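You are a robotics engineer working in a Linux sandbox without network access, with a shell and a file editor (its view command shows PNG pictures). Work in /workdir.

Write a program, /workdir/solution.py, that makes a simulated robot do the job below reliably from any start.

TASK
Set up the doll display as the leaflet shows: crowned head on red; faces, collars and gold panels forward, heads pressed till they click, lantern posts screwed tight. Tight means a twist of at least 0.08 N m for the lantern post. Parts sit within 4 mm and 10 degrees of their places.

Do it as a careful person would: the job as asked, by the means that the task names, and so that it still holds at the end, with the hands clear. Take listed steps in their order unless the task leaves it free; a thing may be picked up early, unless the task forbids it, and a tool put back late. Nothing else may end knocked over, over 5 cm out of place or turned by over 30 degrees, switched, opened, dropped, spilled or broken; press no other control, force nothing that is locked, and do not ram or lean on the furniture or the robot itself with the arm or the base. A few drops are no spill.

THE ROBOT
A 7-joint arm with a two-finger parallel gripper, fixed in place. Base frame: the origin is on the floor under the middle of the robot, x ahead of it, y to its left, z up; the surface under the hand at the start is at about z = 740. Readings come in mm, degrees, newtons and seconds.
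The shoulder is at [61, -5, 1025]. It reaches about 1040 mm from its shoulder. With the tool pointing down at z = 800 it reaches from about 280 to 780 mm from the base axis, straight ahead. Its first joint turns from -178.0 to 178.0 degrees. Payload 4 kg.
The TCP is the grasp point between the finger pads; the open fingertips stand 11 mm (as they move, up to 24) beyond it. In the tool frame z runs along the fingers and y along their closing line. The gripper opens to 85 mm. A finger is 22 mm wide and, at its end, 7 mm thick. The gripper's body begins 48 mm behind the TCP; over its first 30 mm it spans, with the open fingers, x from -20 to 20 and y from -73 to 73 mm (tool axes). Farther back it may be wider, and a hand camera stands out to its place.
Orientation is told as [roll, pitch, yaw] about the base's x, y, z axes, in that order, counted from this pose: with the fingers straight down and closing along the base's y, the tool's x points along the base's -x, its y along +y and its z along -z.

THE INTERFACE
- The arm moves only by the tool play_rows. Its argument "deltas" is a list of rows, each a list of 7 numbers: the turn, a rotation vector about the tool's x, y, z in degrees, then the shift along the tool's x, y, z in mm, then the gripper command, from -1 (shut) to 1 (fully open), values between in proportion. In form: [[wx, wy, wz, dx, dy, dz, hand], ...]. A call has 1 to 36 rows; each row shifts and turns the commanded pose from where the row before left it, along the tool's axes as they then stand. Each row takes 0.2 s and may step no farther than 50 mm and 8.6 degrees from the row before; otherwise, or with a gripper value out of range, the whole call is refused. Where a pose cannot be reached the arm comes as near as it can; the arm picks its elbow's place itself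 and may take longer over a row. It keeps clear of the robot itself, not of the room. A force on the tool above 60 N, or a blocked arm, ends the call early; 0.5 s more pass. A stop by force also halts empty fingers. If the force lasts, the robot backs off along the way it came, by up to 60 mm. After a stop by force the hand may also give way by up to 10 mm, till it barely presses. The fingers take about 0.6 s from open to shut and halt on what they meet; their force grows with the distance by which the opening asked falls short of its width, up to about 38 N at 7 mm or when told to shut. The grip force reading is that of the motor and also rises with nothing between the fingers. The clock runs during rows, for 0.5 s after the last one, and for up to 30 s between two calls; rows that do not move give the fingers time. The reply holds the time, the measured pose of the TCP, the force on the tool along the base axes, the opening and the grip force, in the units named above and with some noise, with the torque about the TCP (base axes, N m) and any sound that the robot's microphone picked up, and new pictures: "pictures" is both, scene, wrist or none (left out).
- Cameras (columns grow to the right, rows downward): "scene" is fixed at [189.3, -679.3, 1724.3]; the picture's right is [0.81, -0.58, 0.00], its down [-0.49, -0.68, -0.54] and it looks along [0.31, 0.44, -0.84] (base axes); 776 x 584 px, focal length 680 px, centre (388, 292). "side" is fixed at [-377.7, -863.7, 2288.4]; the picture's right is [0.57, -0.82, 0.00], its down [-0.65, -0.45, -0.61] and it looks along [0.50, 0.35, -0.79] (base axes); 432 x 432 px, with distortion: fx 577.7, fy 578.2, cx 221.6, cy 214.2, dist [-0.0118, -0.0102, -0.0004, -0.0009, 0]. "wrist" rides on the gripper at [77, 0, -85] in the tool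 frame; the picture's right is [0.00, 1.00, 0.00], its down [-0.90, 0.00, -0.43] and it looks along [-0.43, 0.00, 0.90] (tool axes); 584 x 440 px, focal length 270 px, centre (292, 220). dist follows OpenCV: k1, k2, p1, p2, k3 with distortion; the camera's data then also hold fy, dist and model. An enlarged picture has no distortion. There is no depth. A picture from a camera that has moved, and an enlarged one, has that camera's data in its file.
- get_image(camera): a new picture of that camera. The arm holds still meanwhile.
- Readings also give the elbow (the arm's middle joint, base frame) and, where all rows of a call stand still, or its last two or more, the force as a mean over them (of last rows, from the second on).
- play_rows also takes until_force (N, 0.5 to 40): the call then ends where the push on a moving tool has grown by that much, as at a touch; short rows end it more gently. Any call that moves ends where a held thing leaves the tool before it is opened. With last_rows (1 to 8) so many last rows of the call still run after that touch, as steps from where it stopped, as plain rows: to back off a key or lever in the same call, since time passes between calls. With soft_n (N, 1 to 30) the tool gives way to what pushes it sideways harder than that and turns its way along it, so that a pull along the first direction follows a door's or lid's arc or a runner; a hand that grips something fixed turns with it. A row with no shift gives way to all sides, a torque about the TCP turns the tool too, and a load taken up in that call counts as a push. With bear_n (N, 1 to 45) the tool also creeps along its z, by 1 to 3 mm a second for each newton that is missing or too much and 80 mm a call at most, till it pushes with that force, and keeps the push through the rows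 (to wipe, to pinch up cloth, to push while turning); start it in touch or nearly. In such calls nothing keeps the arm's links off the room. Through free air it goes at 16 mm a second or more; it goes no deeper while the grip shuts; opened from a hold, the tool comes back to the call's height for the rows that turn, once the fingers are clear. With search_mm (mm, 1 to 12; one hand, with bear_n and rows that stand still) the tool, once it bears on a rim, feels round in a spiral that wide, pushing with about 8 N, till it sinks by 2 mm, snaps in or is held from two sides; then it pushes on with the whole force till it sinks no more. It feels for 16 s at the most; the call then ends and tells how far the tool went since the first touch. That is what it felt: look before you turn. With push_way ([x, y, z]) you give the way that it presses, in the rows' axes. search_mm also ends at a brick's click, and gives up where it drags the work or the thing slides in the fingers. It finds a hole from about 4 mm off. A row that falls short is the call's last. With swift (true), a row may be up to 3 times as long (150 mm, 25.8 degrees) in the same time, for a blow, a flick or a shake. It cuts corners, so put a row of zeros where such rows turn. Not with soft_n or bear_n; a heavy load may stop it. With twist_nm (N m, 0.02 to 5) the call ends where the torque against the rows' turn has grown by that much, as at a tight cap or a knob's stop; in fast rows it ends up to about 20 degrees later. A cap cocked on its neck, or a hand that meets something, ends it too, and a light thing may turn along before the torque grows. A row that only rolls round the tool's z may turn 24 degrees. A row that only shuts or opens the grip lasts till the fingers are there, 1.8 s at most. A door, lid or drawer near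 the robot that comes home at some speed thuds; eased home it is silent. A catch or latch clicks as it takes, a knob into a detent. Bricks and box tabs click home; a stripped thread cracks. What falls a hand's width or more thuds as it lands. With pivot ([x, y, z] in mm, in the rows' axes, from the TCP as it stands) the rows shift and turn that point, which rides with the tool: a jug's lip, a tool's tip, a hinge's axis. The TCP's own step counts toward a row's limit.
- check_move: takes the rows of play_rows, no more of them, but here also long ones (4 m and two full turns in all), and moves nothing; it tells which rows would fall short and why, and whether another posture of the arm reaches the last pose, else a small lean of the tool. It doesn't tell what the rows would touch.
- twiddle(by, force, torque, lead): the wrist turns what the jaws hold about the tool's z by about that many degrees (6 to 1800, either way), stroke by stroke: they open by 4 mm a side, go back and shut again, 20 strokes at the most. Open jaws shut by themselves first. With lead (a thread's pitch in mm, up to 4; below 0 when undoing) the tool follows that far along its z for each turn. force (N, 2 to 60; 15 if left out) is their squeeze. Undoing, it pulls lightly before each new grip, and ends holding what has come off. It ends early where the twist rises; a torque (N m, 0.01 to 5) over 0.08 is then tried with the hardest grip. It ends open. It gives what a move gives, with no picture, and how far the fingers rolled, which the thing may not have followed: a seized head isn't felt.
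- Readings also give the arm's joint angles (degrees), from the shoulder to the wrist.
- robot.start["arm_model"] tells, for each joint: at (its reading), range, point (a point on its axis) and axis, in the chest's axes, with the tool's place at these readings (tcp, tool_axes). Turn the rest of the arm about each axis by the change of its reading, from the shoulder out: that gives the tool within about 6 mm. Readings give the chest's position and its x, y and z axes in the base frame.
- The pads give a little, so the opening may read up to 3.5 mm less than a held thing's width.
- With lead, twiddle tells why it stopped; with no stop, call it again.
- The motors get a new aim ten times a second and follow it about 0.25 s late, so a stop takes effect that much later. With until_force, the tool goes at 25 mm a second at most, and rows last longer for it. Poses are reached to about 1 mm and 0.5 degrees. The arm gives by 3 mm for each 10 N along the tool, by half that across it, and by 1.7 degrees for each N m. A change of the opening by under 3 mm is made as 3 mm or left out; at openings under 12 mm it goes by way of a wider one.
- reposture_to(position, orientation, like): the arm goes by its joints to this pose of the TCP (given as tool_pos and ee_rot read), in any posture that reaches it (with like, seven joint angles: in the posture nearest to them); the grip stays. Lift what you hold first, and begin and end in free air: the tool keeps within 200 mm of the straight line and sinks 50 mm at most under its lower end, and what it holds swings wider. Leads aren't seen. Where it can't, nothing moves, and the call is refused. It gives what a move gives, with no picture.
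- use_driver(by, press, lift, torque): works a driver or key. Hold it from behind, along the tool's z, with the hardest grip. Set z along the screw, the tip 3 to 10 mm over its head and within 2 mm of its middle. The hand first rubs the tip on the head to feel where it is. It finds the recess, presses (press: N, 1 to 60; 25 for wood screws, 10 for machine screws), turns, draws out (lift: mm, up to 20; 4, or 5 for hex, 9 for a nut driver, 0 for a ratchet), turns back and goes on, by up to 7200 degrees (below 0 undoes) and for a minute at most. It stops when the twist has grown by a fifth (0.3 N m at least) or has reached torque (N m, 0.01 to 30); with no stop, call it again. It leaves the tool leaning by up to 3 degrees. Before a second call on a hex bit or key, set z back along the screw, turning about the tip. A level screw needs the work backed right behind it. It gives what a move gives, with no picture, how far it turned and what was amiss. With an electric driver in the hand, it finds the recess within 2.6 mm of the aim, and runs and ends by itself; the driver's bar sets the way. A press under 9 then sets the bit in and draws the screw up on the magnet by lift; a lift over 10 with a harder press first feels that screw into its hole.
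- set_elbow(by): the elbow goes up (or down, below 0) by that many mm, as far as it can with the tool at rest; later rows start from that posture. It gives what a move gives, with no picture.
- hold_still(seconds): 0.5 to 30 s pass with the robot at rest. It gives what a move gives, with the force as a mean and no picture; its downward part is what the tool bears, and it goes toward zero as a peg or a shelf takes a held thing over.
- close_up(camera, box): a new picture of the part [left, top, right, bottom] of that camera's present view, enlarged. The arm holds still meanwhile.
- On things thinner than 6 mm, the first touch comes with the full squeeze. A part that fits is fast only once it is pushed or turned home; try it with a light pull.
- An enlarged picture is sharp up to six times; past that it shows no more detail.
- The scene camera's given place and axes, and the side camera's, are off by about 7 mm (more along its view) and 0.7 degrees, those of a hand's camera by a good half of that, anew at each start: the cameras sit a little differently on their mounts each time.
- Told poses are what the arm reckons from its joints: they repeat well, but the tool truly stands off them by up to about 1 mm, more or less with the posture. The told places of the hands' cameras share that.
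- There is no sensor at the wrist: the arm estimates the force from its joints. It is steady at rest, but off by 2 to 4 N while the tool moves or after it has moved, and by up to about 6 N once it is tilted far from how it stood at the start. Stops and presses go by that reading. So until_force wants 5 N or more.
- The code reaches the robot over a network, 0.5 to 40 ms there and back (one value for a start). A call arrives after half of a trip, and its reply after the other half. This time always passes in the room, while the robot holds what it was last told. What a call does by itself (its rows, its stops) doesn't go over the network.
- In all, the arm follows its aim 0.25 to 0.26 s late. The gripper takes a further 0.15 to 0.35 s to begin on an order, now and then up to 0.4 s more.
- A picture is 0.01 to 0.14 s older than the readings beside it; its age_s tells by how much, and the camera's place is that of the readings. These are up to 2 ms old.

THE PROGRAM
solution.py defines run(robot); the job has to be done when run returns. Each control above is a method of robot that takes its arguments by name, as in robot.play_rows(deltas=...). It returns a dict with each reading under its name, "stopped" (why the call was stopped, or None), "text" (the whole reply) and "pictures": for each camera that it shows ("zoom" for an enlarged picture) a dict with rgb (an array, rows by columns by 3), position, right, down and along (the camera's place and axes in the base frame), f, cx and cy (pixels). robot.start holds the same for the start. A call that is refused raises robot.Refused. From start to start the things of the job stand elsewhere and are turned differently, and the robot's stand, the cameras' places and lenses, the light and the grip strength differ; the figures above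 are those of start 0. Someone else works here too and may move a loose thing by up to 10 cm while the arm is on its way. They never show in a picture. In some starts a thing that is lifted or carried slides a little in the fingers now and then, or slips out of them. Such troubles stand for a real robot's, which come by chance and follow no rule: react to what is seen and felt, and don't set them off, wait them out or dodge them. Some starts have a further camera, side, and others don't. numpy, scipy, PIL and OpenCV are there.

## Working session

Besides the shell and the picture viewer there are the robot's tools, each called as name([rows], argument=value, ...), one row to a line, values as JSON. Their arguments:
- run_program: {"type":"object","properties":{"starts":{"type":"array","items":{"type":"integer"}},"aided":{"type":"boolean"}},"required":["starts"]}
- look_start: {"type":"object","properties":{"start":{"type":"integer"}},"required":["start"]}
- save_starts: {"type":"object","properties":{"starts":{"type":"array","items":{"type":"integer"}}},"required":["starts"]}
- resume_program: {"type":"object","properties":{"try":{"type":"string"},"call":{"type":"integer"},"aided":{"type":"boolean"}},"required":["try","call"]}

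Start 0 reads:
clock: 0.0
tool_pos: [527.7, -129.4, 985.5]
ee_rot: [0.0, 0.0, 0.0]
contact_force: [0.0, 0.0, 0.0]
torque: [0.0, 0.0, 0.0]
finger_gap: 85.2
grasp_force: 0.0
joint angles: [10.8, 30.4, 42.8, 84.0, -21.0, 73.8, -146.0]
elbow: [274.1, 34.2, 1385.1]
chest position: [-0.1, 0.0, 1024.7]
chest axes: [[1.0, 0.0, 0.0], [0.0, 1.0, 0.0], [0.0, 0.0, 1.0]]
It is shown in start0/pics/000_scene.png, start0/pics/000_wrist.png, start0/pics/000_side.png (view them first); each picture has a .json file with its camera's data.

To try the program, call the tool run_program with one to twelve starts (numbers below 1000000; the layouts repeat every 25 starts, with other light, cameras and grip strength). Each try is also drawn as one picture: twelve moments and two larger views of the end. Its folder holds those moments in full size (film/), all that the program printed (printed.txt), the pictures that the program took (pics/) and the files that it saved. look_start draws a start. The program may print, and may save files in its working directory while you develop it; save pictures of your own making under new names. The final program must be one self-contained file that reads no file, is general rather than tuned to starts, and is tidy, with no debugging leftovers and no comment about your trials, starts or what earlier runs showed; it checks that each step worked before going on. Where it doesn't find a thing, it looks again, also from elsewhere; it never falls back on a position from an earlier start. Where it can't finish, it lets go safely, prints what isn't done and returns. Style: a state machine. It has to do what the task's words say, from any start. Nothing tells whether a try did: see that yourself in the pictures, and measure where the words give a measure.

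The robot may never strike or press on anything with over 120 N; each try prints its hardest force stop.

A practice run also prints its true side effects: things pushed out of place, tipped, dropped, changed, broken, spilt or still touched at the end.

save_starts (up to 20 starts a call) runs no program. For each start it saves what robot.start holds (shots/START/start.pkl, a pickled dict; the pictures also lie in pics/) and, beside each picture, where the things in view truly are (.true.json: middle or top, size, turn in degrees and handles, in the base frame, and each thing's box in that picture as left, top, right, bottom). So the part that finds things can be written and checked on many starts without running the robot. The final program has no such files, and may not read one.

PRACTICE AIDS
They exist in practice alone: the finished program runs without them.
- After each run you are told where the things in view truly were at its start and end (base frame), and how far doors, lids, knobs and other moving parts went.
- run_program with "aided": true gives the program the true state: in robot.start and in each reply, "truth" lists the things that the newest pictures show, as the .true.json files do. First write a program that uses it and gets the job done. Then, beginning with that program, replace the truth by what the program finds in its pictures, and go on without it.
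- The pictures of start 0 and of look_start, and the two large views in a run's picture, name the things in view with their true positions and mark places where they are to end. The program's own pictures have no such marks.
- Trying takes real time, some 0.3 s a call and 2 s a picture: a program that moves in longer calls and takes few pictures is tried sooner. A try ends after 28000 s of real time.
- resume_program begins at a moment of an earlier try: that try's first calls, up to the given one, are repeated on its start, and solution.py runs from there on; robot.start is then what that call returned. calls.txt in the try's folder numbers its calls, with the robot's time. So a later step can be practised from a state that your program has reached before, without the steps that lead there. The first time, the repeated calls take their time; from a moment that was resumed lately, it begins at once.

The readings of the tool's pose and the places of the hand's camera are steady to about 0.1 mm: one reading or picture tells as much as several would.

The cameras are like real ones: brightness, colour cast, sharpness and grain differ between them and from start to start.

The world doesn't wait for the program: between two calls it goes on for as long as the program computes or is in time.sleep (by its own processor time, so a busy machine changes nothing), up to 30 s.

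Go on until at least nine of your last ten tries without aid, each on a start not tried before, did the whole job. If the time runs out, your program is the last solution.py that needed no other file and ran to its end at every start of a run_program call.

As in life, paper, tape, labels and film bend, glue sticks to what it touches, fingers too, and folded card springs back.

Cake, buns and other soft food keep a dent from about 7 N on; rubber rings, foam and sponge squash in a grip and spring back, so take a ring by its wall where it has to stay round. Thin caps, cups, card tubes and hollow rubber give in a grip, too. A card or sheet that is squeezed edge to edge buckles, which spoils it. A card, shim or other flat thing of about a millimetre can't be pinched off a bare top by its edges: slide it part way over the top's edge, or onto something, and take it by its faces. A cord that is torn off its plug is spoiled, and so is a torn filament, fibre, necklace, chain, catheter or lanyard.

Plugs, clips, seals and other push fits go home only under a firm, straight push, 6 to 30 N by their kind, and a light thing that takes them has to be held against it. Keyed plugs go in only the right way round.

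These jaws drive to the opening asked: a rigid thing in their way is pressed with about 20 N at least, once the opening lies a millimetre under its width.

```bash
cd /workdir && ls -laR . | head -50 && cat start0/pics/*.json; nproc; free -g; python3 --version
```

```text
.:
total 16
drwxr-xr-x  4 agent agent 4096 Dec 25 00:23 .
drwxr-xr-x 22 root  root  4096 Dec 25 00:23 ..
drwxr-xr-x  2 agent agent 4096 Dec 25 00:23 pics
drwxr-xr-x  3 agent agent 4096 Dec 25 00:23 start0

./pics:
total 8
drwxr-xr-x 2 agent agent 4096 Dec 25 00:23 .
drwxr-xr-x 4 agent agent 4096 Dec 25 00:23 ..

./start0:
total 12
drwxr-xr-x 3 agent agent 4096 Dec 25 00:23 .
drwxr-xr-x 4 agent agent 4096 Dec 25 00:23 ..
drwxr-xr-x 2 agent agent 4096 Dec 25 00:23 pics

./start0/pics:
total 1268
drwxr-xr-x 2 agent agent   4096 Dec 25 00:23 .
drwxr-xr-x 3 agent agent   4096 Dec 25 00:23 ..
-rw-r--r-- 1 agent agent    195 Jan  1  1970 000_scene.json
-rw-r--r-- 1 agent agent 608663 Jan  1  1970 000_scene.png
-rw-r--r-- 1 agent agent    277 Jan  1  1970 000_side.json
-rw-r--r-- 1 agent agent 305858 Jan  1  1970 000_side.png
-rw-r--r-- 1 agent agent    196 Jan  1  1970 000_wrist.json
-rw-r--r-- 1 agent agent 357548 Jan  1  1970 000_wrist.png
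{"position": [189.3, -679.3, 1724.3], "right": [0.8139, -0.581, 0.0], "down": [-0.4887, -0.6847, -0.5407], "along": [0.3141, 0.4401, -0.8412], "f": 680.1, "cx": 388.0, "cy": 292.0, "age_s": 0.08}{"position": [-377.7, -863.7, 2288.4], "right": [0.57, -0.8216, 0.0], "down": [-0.6502, -0.4511, -0.6113], "along": [0.5023, 0.3485, -0.7914], "f": 577.7, "cx": 221.6, "cy": 214.2, "fy": 578.2, "dist": [-0.0118, -0.0102, -0.0004, -0.0009, 0], "model": "radial", "age_s": 0.078}{"position": [450.1, -127.8, 1070.8], "right": [0.0009, 1.0, -0.0009], "down": [0.9025, -0.0004, 0.4308], "along": [0.4308, -0.0012, -0.9025], "f": 269.5, "cx": 292.0, "cy": 220.0, "age_s": 0.092}2
               total        used        free      shared  buff/cache   available
Mem:               3           0           3           0           0           3
Swap:              0           0           0
Python 3.13.15
```

View /workdir/start0/pics/000_scene.png

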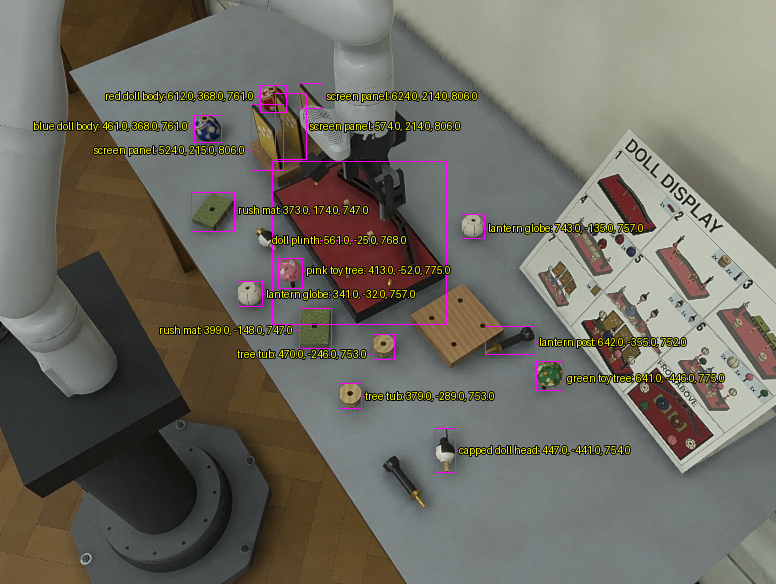

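View /workdir/start0/pics/000_wrist.png

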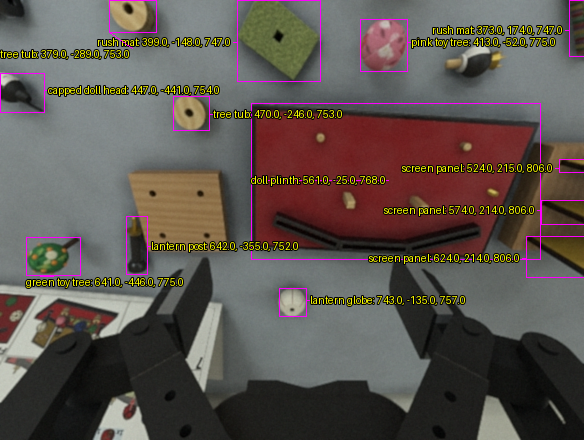

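View /workdir/start0/pics/000_side.png

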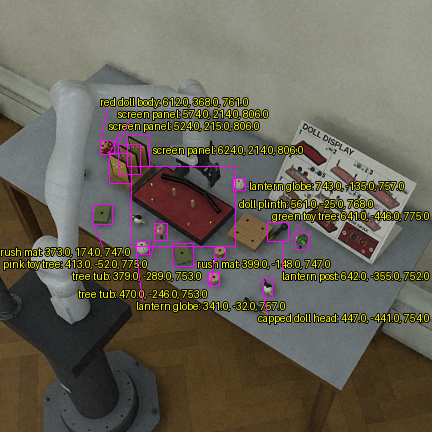

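save_starts(starts=[0,1,2,3,4,5,6,7,8,9,10,11,12,13,14,15,16,17,18,19])

```text
shots/0: start.pkl, pics/000_scene.true.json, pics/000_wrist.true.json, pics/000_side.true.json
shots/1: start.pkl, pics/000_scene.true.json, pics/000_wrist.true.json, pics/000_side.true.json
shots/2: start.pkl, pics/000_scene.true.json, pics/000_wrist.true.json, pics/000_side.true.json
shots/3: start.pkl, pics/000_scene.true.json, pics/000_wrist.true.json, pics/000_side.true.json
shots/4: start.pkl, pics/000_scene.true.json, pics/000_wrist.true.json, pics/000_side.true.json
shots/5: start.pkl, pics/000_scene.true.json, pics/000_wrist.true.json, pics/000_side.true.json
shots/6: start.pkl, pics/000_scene.true.json, pics/000_wrist.true.json, pics/000_side.true.json
shots/7: start.pkl, pics/000_scene.true.json, pics/000_wrist.true.json, pics/000_side.true.json
shots/8: start.pkl, pics/000_scene.true.json, pics/000_wrist.true.json, pics/000_side.true.json
shots/9: start.pkl, pics/000_scene.true.json, pics/000_wrist.true.json, pics/000_side.true.json
shots/10: start.pkl, pics/000_scene.true.json, pics/000_wrist.true.json, pics/000_side.true.json
shots/11: start.pkl, pics/000_scene.true.json, pics/000_wrist.true.json, pics/000_side.true.json
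shots/12: start.pkl, pics/000_scene.true.json, pics/000_wrist.true.json, pics/000_side.true.json
shots/13: start.pkl, pics/000_scene.true.json, pics/000_wrist.true.json, pics/000_side.true.json
shots/14: start.pkl, pics/000_scene.true.json, pics/000_wrist.true.json, pics/000_side.true.json
shots/15: start.pkl, pics/000_scene.true.json, pics/000_wrist.true.json, pics/000_side.true.json
shots/16: start.pkl, pics/000_scene.true.json, pics/000_wrist.true.json, pics/000_side.true.json
shots/17: start.pkl, pics/000_scene.true.json, pics/000_wrist.true.json, pics/000_side.true.json
shots/18: start.pkl, pics/000_scene.true.json, pics/000_wrist.true.json, pics/000_side.true.json
shots/19: start.pkl, pics/000_scene.true.json, pics/000_wrist.true.json, pics/000_side.true.json
```

```bash
cd /workdir; ls -R shots | head -40; pip list 2>/dev/null
```

```text
shots:
0
1
10
11
12
13
14
15
16
17
18
19
2
3
4
5
6
7
8
9

shots/0:
pics
start.pkl

shots/0/pics:
000_scene.json
000_scene.png
000_scene.true.json
000_side.json
000_side.png
000_side.true.json
000_wrist.json
000_wrist.png
000_wrist.true.json

shots/1:
pics
start.pkl
```

save_starts(starts=[20,21,22,23,24])

```text
shots/20: start.pkl, pics/000_scene.true.json, pics/000_wrist.true.json, pics/000_side.true.json
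shots/21: start.pkl, pics/000_scene.true.json, pics/000_wrist.true.json, pics/000_side.true.json
shots/22: start.pkl, pics/000_scene.true.json, pics/000_wrist.true.json, pics/000_side.true.json
shots/23: start.pkl, pics/000_scene.true.json, pics/000_wrist.true.json, pics/000_side.true.json
shots/24: start.pkl, pics/000_scene.true.json, pics/000_wrist.true.json, pics/000_side.true.json
```

```bash
cd /workdir && mkdir -p dev tmp && cat > dev/sheet.py <<'E'
import sys,cv2,numpy as np
def sheet(files,out,cols,scale=1.0,labels=None):
    ims=[cv2.imread(f) if isinstance(f,str) else f for f in files]
    ims=[cv2.resize(i,None,fx=scale,fy=scale,interpolation=cv2.INTER_AREA if scale<1 else cv2.INTER_CUBIC) for i in ims]
    h=max(i.shape[0] for i in ims);w=max(i.shape[1] for i in ims)
    rows=(len(ims)+cols-1)//cols
    S=np.zeros((rows*h,cols*w,3),np.uint8)
    for k,i in enumerate(ims):
        r,c=divmod(k,cols);S[r*h:r*h+i.shape[0],c*w:c*w+i.shape[1]]=i
        if labels: cv2.putText(S,str(labels[k]),(c*w+4,r*h+16),0,0.5,(0,255,255),1,cv2.LINE_AA)
    cv2.imwrite(out,S)
if __name__=='__main__':
    sheet(sys.argv[4:],sys.argv[1],int(sys.argv[2]),float(sys.argv[3]),[f.split('/')[-1][:-4] for f in sys.argv[4:]])
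E
python3 -c "
import sys;sys.path.insert(0,'dev')
from sheet import sheet
sheet([f'shots/{i}/pics/000_scene.png' for i in range(1,7)],'tmp/a.png',2,1.0,list(range(1,7)))
sheet([f'shots/{i}/pics/000_scene.png' for i in range(7,25)],'tmp/b.png',4,0.6,list(range(7,25)))
"
```

```text
(no output)
```

View /workdir/tmp/a.png

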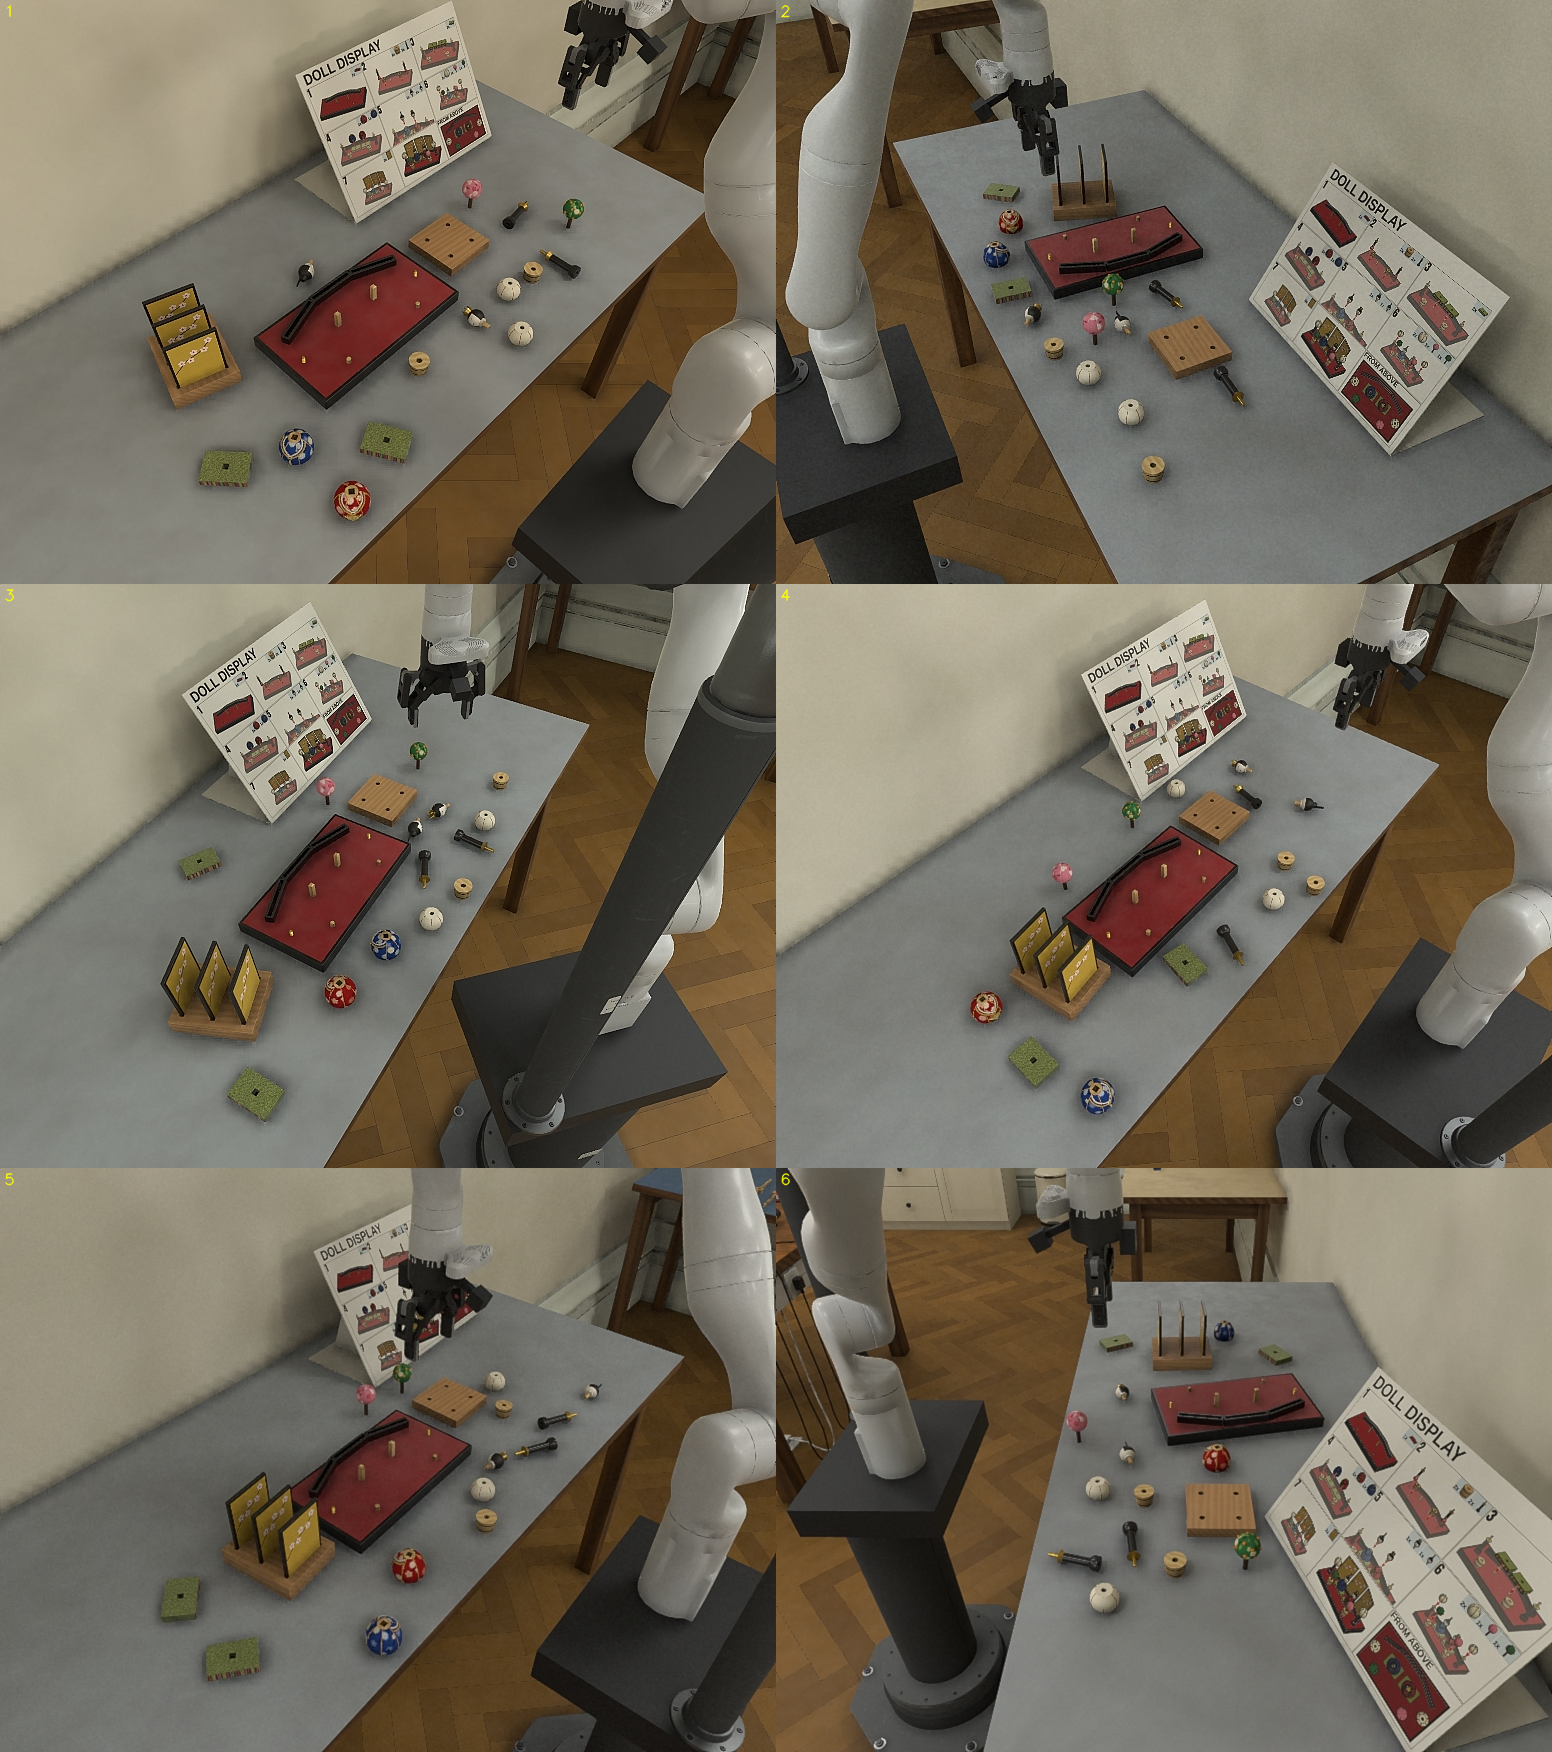

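View /workdir/tmp/b.png

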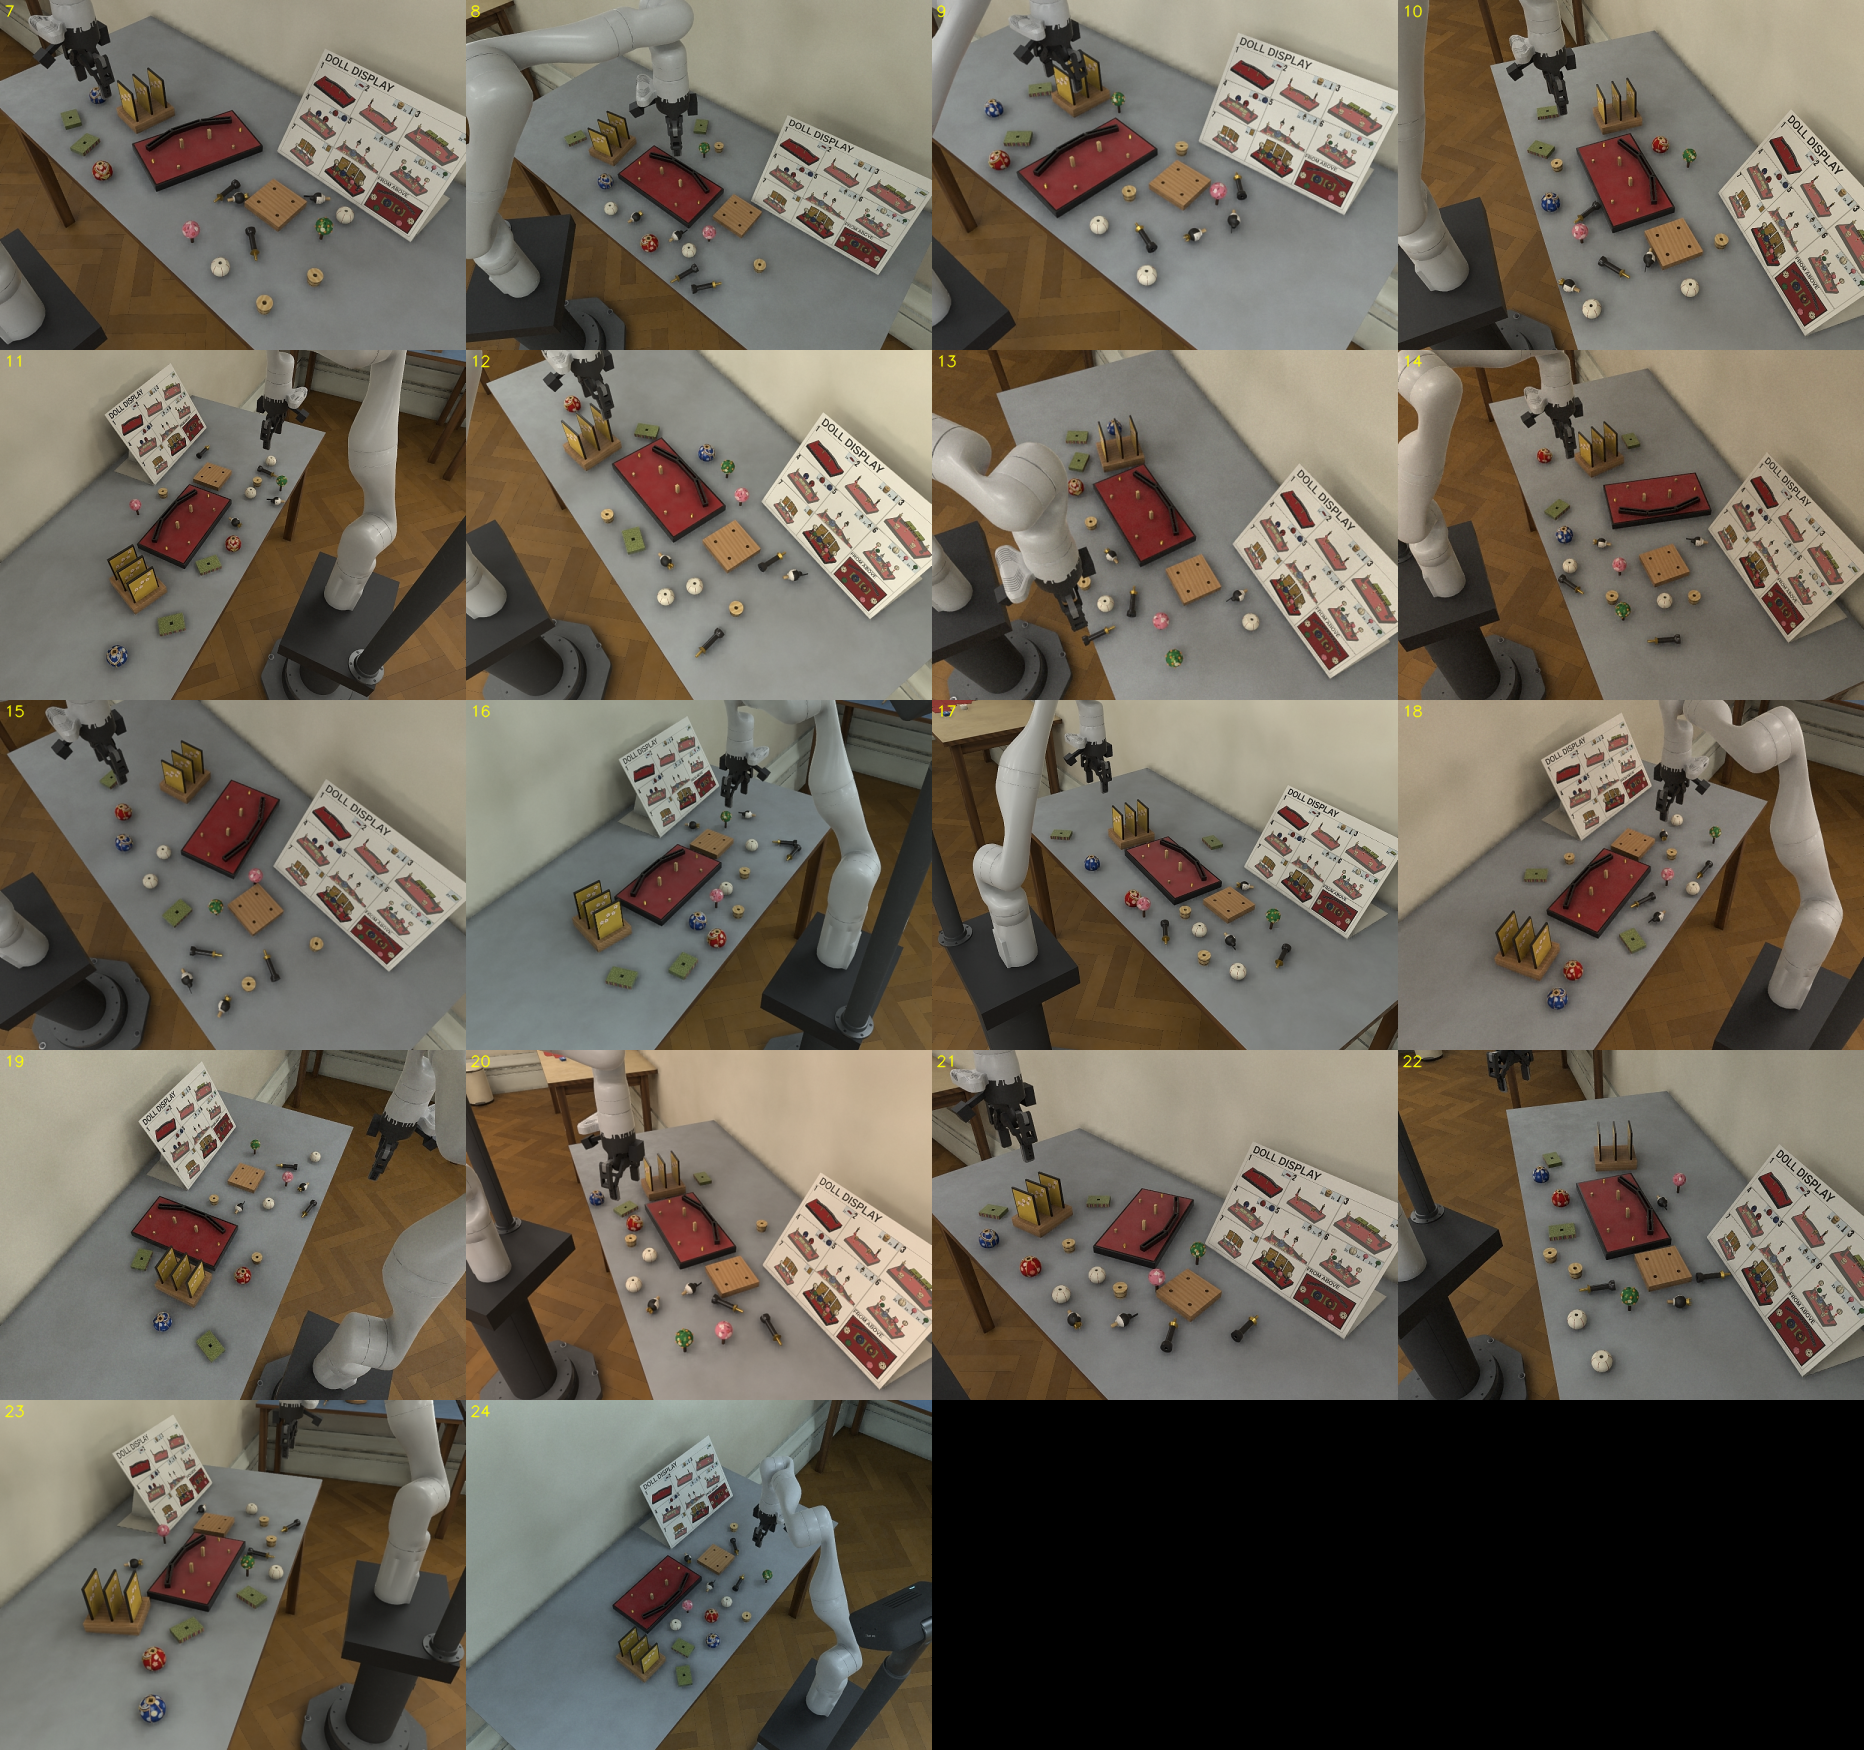

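```bash
cd /workdir && python3 -c "
import json,pickle,collections
import numpy as np
names=collections.defaultdict(list)
for i in range(25):
    T={}
    for c in ['scene','wrist','side']:
        try: t=json.load(open(f'shots/{i}/pics/000_{c}.true.json'))
        except: continue
        for th in t['things']: T[(th['name'],tuple(th['centre']))]=th
    s=pickle.load(open(f'shots/{i}/start.pkl','rb'))
    print(i,len(T),s['tool_pos'],s['ee_rot'],s['chest position'],list(s['pictures']),s['pictures']['scene']['position'],s['pictures']['scene']['f'],s['pictures']['wrist']['f'],'dist' in s['pictures']['scene'],'dist' in s['pictures']['wrist'], s['pictures']['scene']['rgb'].shape, s['pictures']['wrist']['rgb'].shape)
    for th in T.values(): names[th['name']].append((i,th))
for n,l in names.items():
    C=np.array([t['centre'] for i,t in l])
    print(n,len(l),l[0][1]['size'],C.min(0),C.max(0),set(t['tilt'] for i,t in l),set(k for i,t in l for k in t))
for i,t in names['doll plinth']: print(i,t['centre'],t['yaw'],t['foot_top_z'])
"

```

```text
0 16 [527.7, -129.4, 985.5] [0.0, 0.0, 0.0] [-0.1, 0.0, 1024.7] ['scene', 'wrist', 'side'] [ 189.3 -679.3 1724.3] 680.1 269.5 False False (584, 776, 3) (440, 584, 3)
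1 16 [468.8, -275.0, 1075.7] [-0.1, 0.0, 0.1] [-0.2, 0.0, 1024.9] ['scene', 'wrist', 'side'] [  42.5  614.8 1653.7] 666.9 269.5 False False (584, 776, 3) (440, 584, 3)
2 16 [425.7, 147.1, 1058.0] [0.0, -0.1, 0.0] [-0.0, -0.1, 1025.0] ['scene', 'wrist', 'side'] [  72.6 -973.7 1702.8] 802.3 269.5 False False (584, 776, 3) (440, 584, 3)
3 16 [525.5, 139.6, 1008.8] [0.0, 0.0, 0.0] [0.1, 0.1, 1024.7] ['scene', 'wrist', 'side'] [-289.6  436.8 1597.8] 574.4 269.5 False False (584, 776, 3) (440, 584, 3)
4 16 [461.0, -288.0, 1018.6] [0.0, 0.0, 0.0] [-0.2, -0.0, 1024.9] ['scene', 'wrist', 'side'] [ 119.8  648.  1655.2] 591.6 269.5 False False (584, 776, 3) (440, 584, 3)
5 16 [516.6, 11.9, 1007.6] [0.0, 0.0, 0.0] [-0.1, -0.1, 1024.7] ['scene', 'wrist', 'side'] [ -10.   751.9 1538.4] 665.6 269.5 False False (584, 776, 3) (440, 584, 3)
6 16 [459.2, -21.0, 1063.5] [0.0, -0.1, -0.1] [-0.1, 0.0, 1024.8] ['scene', 'wrist', 'side'] [ 560.6 -886.5 1455.1] 608.3 269.5 False False (584, 776, 3) (440, 584, 3)
7 16 [426.1, 172.9, 1043.5] [0.0, 0.0, 0.0] [-0.1, 0.2, 1024.9] ['scene', 'wrist', 'side'] [  79.8 -574.  1590. ] 722.3 269.5 False False (584, 776, 3) (440, 584, 3)
8 16 [516.4, 168.6, 1087.3] [-0.1, -0.1, -0.1] [-0.1, 0.0, 1024.9] ['scene', 'wrist', 'side'] [ 516.1 -460.2 1700.7] 604.2 269.5 False False (584, 776, 3) (440, 584, 3)
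9 16 [538.3, 75.2, 1004.0] [-0.1, 0.0, 0.1] [-0.1, 0.1, 1025.0] ['scene', 'wrist', 'side'] [  24.2 -648.4 1594. ] 771.1 269.5 False False (584, 776, 3) (440, 584, 3)
10 16 [419.1, 189.3, 1023.9] [0.0, 0.0, 0.1] [0.0, 0.0, 1024.9] ['scene', 'wrist', 'side'] [ 283.  -622.1 1632.2] 683.4 269.5 False False (584, 776, 3) (440, 584, 3)
11 16 [411.9, -262.3, 1014.9] [0.0, 0.0, 0.0] [-0.1, 0.0, 1024.7] ['scene', 'wrist', 'side'] [ 105.7  610.  1653.9] 585.0 269.5 False False (584, 776, 3) (440, 584, 3)
12 16 [501.8, 131.9, 1048.1] [0.0, 0.0, 0.1] [-0.0, -0.0, 1024.6] ['scene', 'wrist', 'side'] [ 251.9 -627.5 1745.3] 716.1 269.5 False False (584, 776, 3) (440, 584, 3)
13 16 [333.5, -316.2, 1080.4] [0.1, 0.1, 0.1] [0.0, 0.2, 1024.7] ['scene', 'wrist', 'side'] [ 338.4 -660.2 1760.9] 704.8 269.5 False False (584, 776, 3) (440, 584, 3)
14 16 [454.7, 67.3, 1070.1] [0.0, 0.0, 0.1] [-0.0, -0.0, 1024.9] ['scene', 'wrist', 'side'] [ 225.2 -913.4 1873.5] 802.3 269.5 False False (584, 776, 3) (440, 584, 3)
15 16 [451.9, 85.2, 1084.7] [0.0, 0.0, 0.1] [0.2, 0.1, 1024.7] ['scene', 'wrist', 'side'] [ 264.9 -582.5 1734.2] 650.6 269.5 False False (584, 776, 3) (440, 584, 3)
16 16 [485.6, -186.1, 994.8] [-0.1, 0.1, 0.1] [-0.0, 0.0, 1024.9] ['scene', 'wrist', 'side'] [ -96.9  904.3 1749.9] 802.3 269.5 False False (584, 776, 3) (440, 584, 3)
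17 16 [471.9, 269.9, 1017.6] [0.1, -0.1, 0.1] [-0.1, -0.1, 1024.9] ['scene', 'wrist', 'side'] [-157.8 -912.5 1637.6] 778.4 269.5 False False (584, 776, 3) (440, 584, 3)
18 16 [513.1, -179.3, 1036.1] [0.0, 0.0, 0.0] [-0.1, 0.0, 1024.7] ['scene', 'wrist', 'side'] [  64.   780.7 1821.2] 802.3 269.5 False False (584, 776, 3) (440, 584, 3)
19 16 [144.4, -416.2, 1085.5] [0.0, 0.0, 0.0] [0.0, 0.2, 1024.8] ['scene', 'wrist', 'side'] [ 210.   248.7 1625.2] 522.5 269.5 False False (584, 776, 3) (440, 584, 3)
20 16 [431.7, 157.6, 1018.7] [0.0, 0.0, 0.0] [0.1, 0.0, 1024.9] ['scene', 'wrist', 'side'] [ 888.9 -505.6 1521.9] 646.8 269.5 False False (584, 776, 3) (440, 584, 3)
21 16 [447.1, 84.1, 1083.3] [0.0, 0.0, 0.0] [-0.1, -0.0, 1024.8] ['scene', 'wrist', 'side'] [ 118.5 -661.8 1456.5] 679.1 269.5 False False (584, 776, 3) (440, 584, 3)
22 16 [95.0, 449.9, 1056.9] [0.0, 0.0, 0.0] [-0.0, -0.2, 1024.7] ['scene', 'wrist', 'side'] [ 860.4 -361.4 1504.1] 677.9 269.5 False False (584, 776, 3) (440, 584, 3)
23 16 [433.3, -312.3, 989.0] [0.0, 0.0, 0.0] [-0.1, -0.1, 1024.9] ['scene', 'wrist', 'side'] [ 208.8  916.4 1455.3] 653.8 269.5 False False (584, 776, 3) (440, 584, 3)
24 16 [501.5, -301.3, 1000.4] [0.0, 0.0, 0.1] [0.0, -0.1, 1024.7] ['scene', 'wrist', 'side'] [  -7.6  751.  2274.6] 802.3 269.5 False False (584, 776, 3) (440, 584, 3)
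doll plinth 25 [320.0, 180.0, 56.0] [ 412. -210.  768.] [774. 431. 768.] {0} {'tilt', 'foot_top_z', 'box', 'size', 'name', 'centre', 'yaw'}
screen panel 75 [82.0, 6.0, 125.0] [199. -47. 806.] [780. 696. 806.] {0} {'tilt', 'foot_top_z', 'box', 'size', 'name', 'centre', 'yaw'}
rush mat 50 [70.0, 48.0, 14.0] [  57. -155.  747.] [878. 670. 747.] {0} {'tilt', 'foot_top_z', 'box', 'size', 'name', 'centre', 'yaw'}
blue doll body 25 [52.0, 52.0, 43.0] [121.  35. 761.] [778. 531. 761.] {0} {'tilt', 'foot_top_z', 'box', 'size', 'name', 'centre', 'yaw'}
tree tub 50 [34.0, 34.0, 26.0] [ 336. -467.  753.] [830. 462. 753.] {0} {'tilt', 'foot_top_z', 'box', 'size', 'name', 'centre', 'yaw'}
green toy tree 25 [40.0, 40.0, 70.0] [ 384. -676.  775.] [779. 417. 775.] {0} {'tilt', 'foot_top_z', 'box', 'size', 'name', 'centre', 'yaw'}
lantern globe 50 [42.0, 42.0, 34.0] [ 285. -749.  757.] [763. 218. 757.] {0} {'tilt', 'foot_top_z', 'box', 'size', 'name', 'centre', 'yaw'}
red doll body 25 [52.0, 52.0, 43.0] [ 185. -142.  761.] [712. 489. 761.] {0} {'tilt', 'foot_top_z', 'box', 'size', 'name', 'centre', 'yaw'}
pink toy tree 25 [40.0, 40.0, 70.0] [ 383. -563.  775.] [785. 608. 775.] {0} {'tilt', 'foot_top_z', 'box', 'size', 'name', 'centre', 'yaw'}
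capped doll head 25 [29.0, 29.0, 66.0] [ 335. -450.  754.] [773. 525. 754.] {91} {'tilt', 'foot_top_z', 'box', 'size', 'name', 'centre', 'yaw'}
lantern post 25 [25.0, 25.0, 84.0] [ 280. -480.  751.] [837. 195. 752.] {91, 92} {'tilt', 'foot_top_z', 'box', 'size', 'name', 'centre', 'yaw'}
0 [561.0, -25.0, 768.0] -93.0 [740.0, 796.0]
1 [582.0, 120.0, 768.0] -89.0 [740.0, 796.0]
2 [595.0, 244.0, 768.0] 179.0 [740.0, 796.0]
3 [412.0, 379.0, 768.0] -44.0 [740.0, 796.0]
4 [605.0, 120.0, 768.0] -90.0 [740.0, 796.0]
5 [560.0, 82.0, 768.0] -89.0 [740.0, 796.0]
6 [695.0, 178.0, 768.0] -168.0 [740.0, 796.0]
7 [645.0, 107.0, 768.0] -17.0 [740.0, 796.0]
8 [484.0, 301.0, 768.0] -45.0 [740.0, 796.0]
9 [549.0, 46.0, 768.0] -7.0 [740.0, 796.0]
10 [555.0, 120.0, 768.0] -90.0 [740.0, 796.0]
11 [605.0, -30.0, 768.0] -90.0 [740.0, 796.0]
12 [612.0, 32.0, 768.0] -89.0 [740.0, 796.0]
13 [613.0, 33.0, 768.0] -86.0 [740.0, 796.0]
14 [734.0, 67.0, 768.0] 168.0 [740.0, 796.0]
15 [719.0, -21.0, 768.0] -156.0 [740.0, 796.0]
16 [596.0, 11.0, 768.0] -91.0 [740.0, 796.0]
17 [618.0, 72.0, 768.0] -95.0 [740.0, 796.0]
18 [665.0, -43.0, 768.0] -88.0 [740.0, 796.0]
19 [630.0, -210.0, 768.0] -179.0 [740.0, 796.0]
20 [491.0, 375.0, 768.0] -43.0 [740.0, 796.0]
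21 [764.0, 40.0, 768.0] -156.0 [740.0, 796.0]
22 [424.0, 431.0, 768.0] -43.0 [740.0, 796.0]
23 [598.0, 63.0, 768.0] -91.0 [740.0, 796.0]
24 [774.0, -9.0, 768.0] 89.0 [740.0, 796.0]
```

```bash
cd /workdir && cat > solution.py <<'E'
import numpy as np
def run(robot):
    print(robot.start['text'])
    print(dir(robot))
    for t in robot.start.get('truth',[]): print(t)
    r=robot.close_up(camera='scene',box=[510,110,776,480])
    print(r['text'], {k:v for k,v in r['pictures']['zoom'].items() if k!='rgb'}, r['pictures']['zoom']['rgb'].shape)
    for b in ([520,110,680,260],[620,170,776,320],[510,220,670,370],[620,290,776,440],[590,340,740,480]):
        r=robot.close_up(camera='scene',box=b)
        print(r['clock'],r['pictures']['zoom']['rgb'].shape)
    r=robot.close_up(camera='wrist',box=[240,90,550,270])
    print(r['clock'],{k:v for k,v in r['pictures']['zoom'].items() if k!='rgb'},r['pictures']['zoom']['rgb'].shape)
E
```

```text
(no output)
```

run_program(starts=[0], aided=true)

```text
start 0: the program crashed; ended at 0 s after 2 calls; force stops 0; side effects: none; picture: runs/003_start0/film.png
truly, at the start (base frame, mm): doll plinth middle [561.0, -25.0, 768.0], turned -93.0 degrees; screen panel middle [524.0, 215.0, 806.0], turned -91.0 degrees; screen panel middle [574.0, 214.0, 806.0], turned -91.0 degrees; screen panel middle [624.0, 214.0, 806.0], turned -91.0 degrees; rush mat middle [399.0, -148.0, 747.0], turned -124.0 degrees; blue doll body middle [461.0, 368.0, 761.0], turned -108.0 degrees; tree tub middle [470.0, -246.0, 753.0], turned -126.0 degrees; green toy tree middle [641.0, -446.0, 775.0], turned 40.0 degrees; lantern globe middle [743.0, -135.0, 757.0], turned 59.0 degrees; rush mat middle [373.0, 174.0, 747.0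], turned -149.0 degrees; red doll body middle [612.0, 368.0, 761.0], turned -112.0 degrees; tree tub middle [379.0, -289.0, 753.0], turned -85.0 degrees; pink toy tree middle [413.0, -52.0, 775.0], turned 61.0 degrees; lantern globe middle [341.0, -32.0, 757.0], turned -2.0 degrees; capped doll head middle [447.0, -441.0, 754.0], turned 18.0 degrees; lantern post middle [642.0, -355.0, 752.0], turned 171.0 degrees
truly, at the end (base frame, mm): doll plinth middle [561.0, -25.0, 768.0], turned -93.0 degrees; screen panel middle [524.0, 215.0, 806.0], turned -91.0 degrees; screen panel middle [574.0, 214.0, 806.0], turned -91.0 degrees; screen panel middle [624.0, 214.0, 806.0], turned -91.0 degrees; rush mat middle [399.0, -148.0, 747.0], turned -124.0 degrees; blue doll body middle [461.0, 368.0, 761.0], turned -108.0 degrees; tree tub middle [470.0, -246.0, 753.0], turned -126.0 degrees; green toy tree middle [641.0, -446.0, 775.0], turned 40.0 degrees; lantern globe middle [743.0, -135.0, 757.0], turned 59.0 degrees; rush mat middle [373.0, 174.0, 747.0], turned -149.0 degrees; red doll body middle [612.0, 368.0, 761.0], turned -112.0 degrees; tree tub middle [379.0, -289.0, 753.0], turned -85.0 degrees; pink toy tree middle [413.0, -52.0, 775.0], turned 61.0 degrees; lantern globe middle [341.0, -32.0, 757.0], turned -2.0 degrees; capped doll head middle [447.0, -441.0, 754.0], turned 18.0 degrees; lantern post middle [642.0, -355.0, 752.0], turned 171.0 degrees
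nel', 'centre': [624.0, 214.0, 806.0], 'size': [82.0, 6.0, 125.0], 'yaw': -91.0, 'tilt': 0, 'foot_top_z': [744.0, 869.0]}
{'name': 'rush mat', 'centre': [399.0, -148.0, 747.0], 'size': [70.0, 48.0, 14.0], 'yaw': -124.0, 'tilt': 0, 'foot_top_z': [740.0, 754.0]}
{'name': 'blue doll body', 'centre': [461.0, 368.0, 761.0], 'size': [52.0, 52.0, 43.0], 'yaw': -108.0, 'tilt': 0, 'foot_top_z': [740.0, 783.0]}
{'name': 'tree tub', 'centre': [470.0, -246.0, 753.0], 'size': [34.0, 34.0, 26.0], 'yaw': -126.0, 'tilt': 0, 'foot_top_z': [740.0, 766.0]}
{'name': 'green toy tree', 'centre': [641.0, -446.0, 775.0], 'size': [40.0, 40.0, 70.0], 'yaw': 40.0, 'tilt': 0, 'foot_top_z': [740.0, 810.0]}
{'name': 'lantern globe', 'centre': [743.0, -135.0, 757.0], 'size': [42.0, 42.0, 34.0], 'yaw': 59.0, 'tilt': 0, 'foot_top_z': [740.0, 774.0]}
{'name': 'rush mat', 'centre': [373.0, 174.0, 747.0], 'size': [70.0, 48.0, 14.0], 'yaw': -149.0, 'tilt': 0, 'foot_top_z': [740.0, 754.0]}
{'name': 'red doll body', 'centre': [612.0, 368.0, 761.0], 'size': [52.0, 52.0, 43.0], 'yaw': -112.0, 'tilt': 0, 'foot_top_z': [740.0, 783.0]}
{'name': 'tree tub', 'centre': [379.0, -289.0, 753.0], 'size': [34.0, 34.0, 26.0], 'yaw': -85.0, 'tilt': 0, 'foot_top_z': [740.0, 766.0]}
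{'name': 'pink toy tree', 'centre': [413.0, -52.0, 775.0], 'size': [40.0, 40.0, 70.0], 'yaw': 61.0, 'tilt': 0, 'foot_top_z': [740.0, 810.0]}
{'name': 'lantern globe', 'centre': [341.0, -32.0, 757.0], 'size': [42.0, 42.0, 34.0], 'yaw': -2.0, 'tilt': 0, 'foot_top_z': [740.0, 774.0]}
{'name': 'capped doll head', 'centre': [447.0, -441.0, 754.0], 'size': [29.0, 29.0, 66.0], 'yaw': 18.0, 'tilt': 91, 'foot_top_z': [740.0, 769.0]}
{'name': 'lantern post', 'centre': [642.0, -355.0, 752.0], 'size': [25.0, 25.0, 84.0], 'yaw': 171.0, 'tilt': 92, 'foot_top_z': [738.0, 765.0]}
1.58 times; it has an f, cx and cy of its own {'position': array([ 189.3, -679.3, 1724.3]), 'right': array([ 0.8139, -0.581 ,  0.    ]), 'down': array([-0.4887, -0.6847, -0.5407]), 'along': array([ 0.3141,  0.4401, -0.8412]), 'f': 1073.4, 'cx': 163.6, 'cy': 287.3, 'age_s': 0.066} (584, 776, 3)
Traceback (most recent call last):
  File "solution.py", line 10, in run
    print(r['clock'],r['pictures']['zoom']['rgb'].shape)
          ~^^^^^^^^^
KeyError: 'clock'
```

```bash
cd /workdir && ls -R runs; cat runs/003_start0/calls.txt; head -c 2500 runs/003_start0/printed.txt; cat > solution.py <<'E'
import numpy as np
def run(robot):
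    for b in ([560,120,700,260],[640,170,776,310],[510,200,650,340],[600,220,740,360],[560,290,700,430],[640,290,776,430],[590,340,740,480]):
        r=robot.close_up(camera='scene',box=b)
        print(r.keys(),r['text'])
    r=robot.close_up(camera='wrist',box=[240,90,550,270])
    print({k:v for k,v in r['pictures']['zoom'].items() if k!='rgb'},r['pictures']['zoom']['rgb'].shape)
    r=robot.get_image(camera='wrist')
    print(r.keys(),r['text'])
E
```

```text
runs:
003_start0

runs/003_start0:
calls.txt
film
film.png
pics
printed.txt
solution.py

runs/003_start0/film:
00_0s.png
01_0s.png
02_0s.png
03_0s.png
04_0s.png
05_0s.png
06_0s.png
07_0s.png
08_0s.png
09_0s.png
10_0s.png
11_0s.png

runs/003_start0/pics:
000_scene.json
000_scene.png
000_side.json
000_side.png
000_wrist.json
000_wrist.png
001_zoom.json
001_zoom.png
002_zoom.json
002_zoom.png
1 0.0 s close_up
2 0.0 s close_up
clock: 0.0
tool_pos: [527.7, -129.4, 985.5]
ee_rot: [0.0, 0.0, 0.0]
contact_force: [0.0, 0.0, 0.0]
torque: [0.0, 0.0, 0.0]
finger_gap: 85.2
grasp_force: 0.0
joint angles: [10.8, 30.4, 42.8, 84.0, -21.0, 73.8, -146.0]
elbow: [274.1, 34.2, 1385.1]
chest position: [-0.1, 0.0, 1024.7]
chest axes: [[1.0, 0.0, 0.0], [0.0, 1.0, 0.0], [0.0, 0.0, 1.0]]
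['Refused', '__class__', '__delattr__', '__dict__', '__dir__', '__doc__', '__eq__', '__firstlineno__', '__format__', '__ge__', '__getattr__', '__getattribute__', '__getstate__', '__gt__', '__hash__', '__init__', '__init_subclass__', '__le__', '__lt__', '__module__', '__ne__', '__new__', '__reduce__', '__reduce_ex__', '__repr__', '__setattr__', '__sizeof__', '__static_attributes__', '__str__', '__subclasshook__', '__weakref__', '_answer', '_n', 'start']
{'name': 'doll plinth', 'centre': [561.0, -25.0, 768.0], 'size': [320.0, 180.0, 56.0], 'yaw': -93.0, 'tilt': 0, 'foot_top_z': [740.0, 796.0]}
{'name': 'screen panel', 'centre': [524.0, 215.0, 806.0], 'size': [82.0, 6.0, 125.0], 'yaw': -91.0, 'tilt': 0, 'foot_top_z': [744.0, 869.0]}
{'name': 'screen panel', 'centre': [574.0, 214.0, 806.0], 'size': [82.0, 6.0, 125.0], 'yaw': -91.0, 'tilt': 0, 'foot_top_z': [744.0, 869.0]}
{'name': 'screen panel', 'centre': [624.0, 214.0, 806.0], 'size': [82.0, 6.0, 125.0], 'yaw': -91.0, 'tilt': 0, 'foot_top_z': [744.0, 869.0]}
{'name': 'rush mat', 'centre': [399.0, -148.0, 747.0], 'size': [70.0, 48.0, 14.0], 'yaw': -124.0, 'tilt': 0, 'foot_top_z': [740.0, 754.0]}
{'name': 'blue doll body', 'centre': [461.0, 368.0, 761.0], 'size': [52.0, 52.0, 43.0], 'yaw': -108.0, 'tilt': 0, 'foot_top_z': [740.0, 783.0]}
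{'name': 'tree tub', 'centre': [470.0, -246.0, 753.0], 'size': [34.0, 34.0, 26.0], 'yaw': -126.0, 'tilt': 0, 'foot_top_z': [740.0, 766.0]}
{'name': 'green toy tree', 'centre': [641.0, -446.0, 775.0], 'size': [40.0, 40.0, 70.0], 'yaw': 40.0, 'tilt': 0, 'foot_top_z': [740.0, 810.0]}
{'name': 'lantern globe', 'centre': [743.0, -135.0, 757.0], 'size': [42.0, 42.0, 34.0], 'yaw': 59.0, 'tilt': 0, 'foot_top_z': [740.0, 774.0]}
{'name': 'rush mat', 'centre': [373.0, 174.0, 747.0], 'size': [70.0, 48.0, 14.0], 'yaw': -149.0, 'tilt': 0, 'foot_top_z': [740.0, 754.0]}
{'name': 'red doll body', 'centre': [612.0, 368.0, 761.0], 'size': [52.0, 52.0, 43.0], 'yaw': -112.0, 'tilt': 0, 'foot_top_z': [740.0, 783.0]}
{'name': 'tree tub', 'centre': [379.0, -289.0, 753.0], 'size': [34.0, 34.0, 26.0], 'yaw': -85.0, 'tilt': 0, 'foot_top_z': [740.0, 766.0]}
{'name
```

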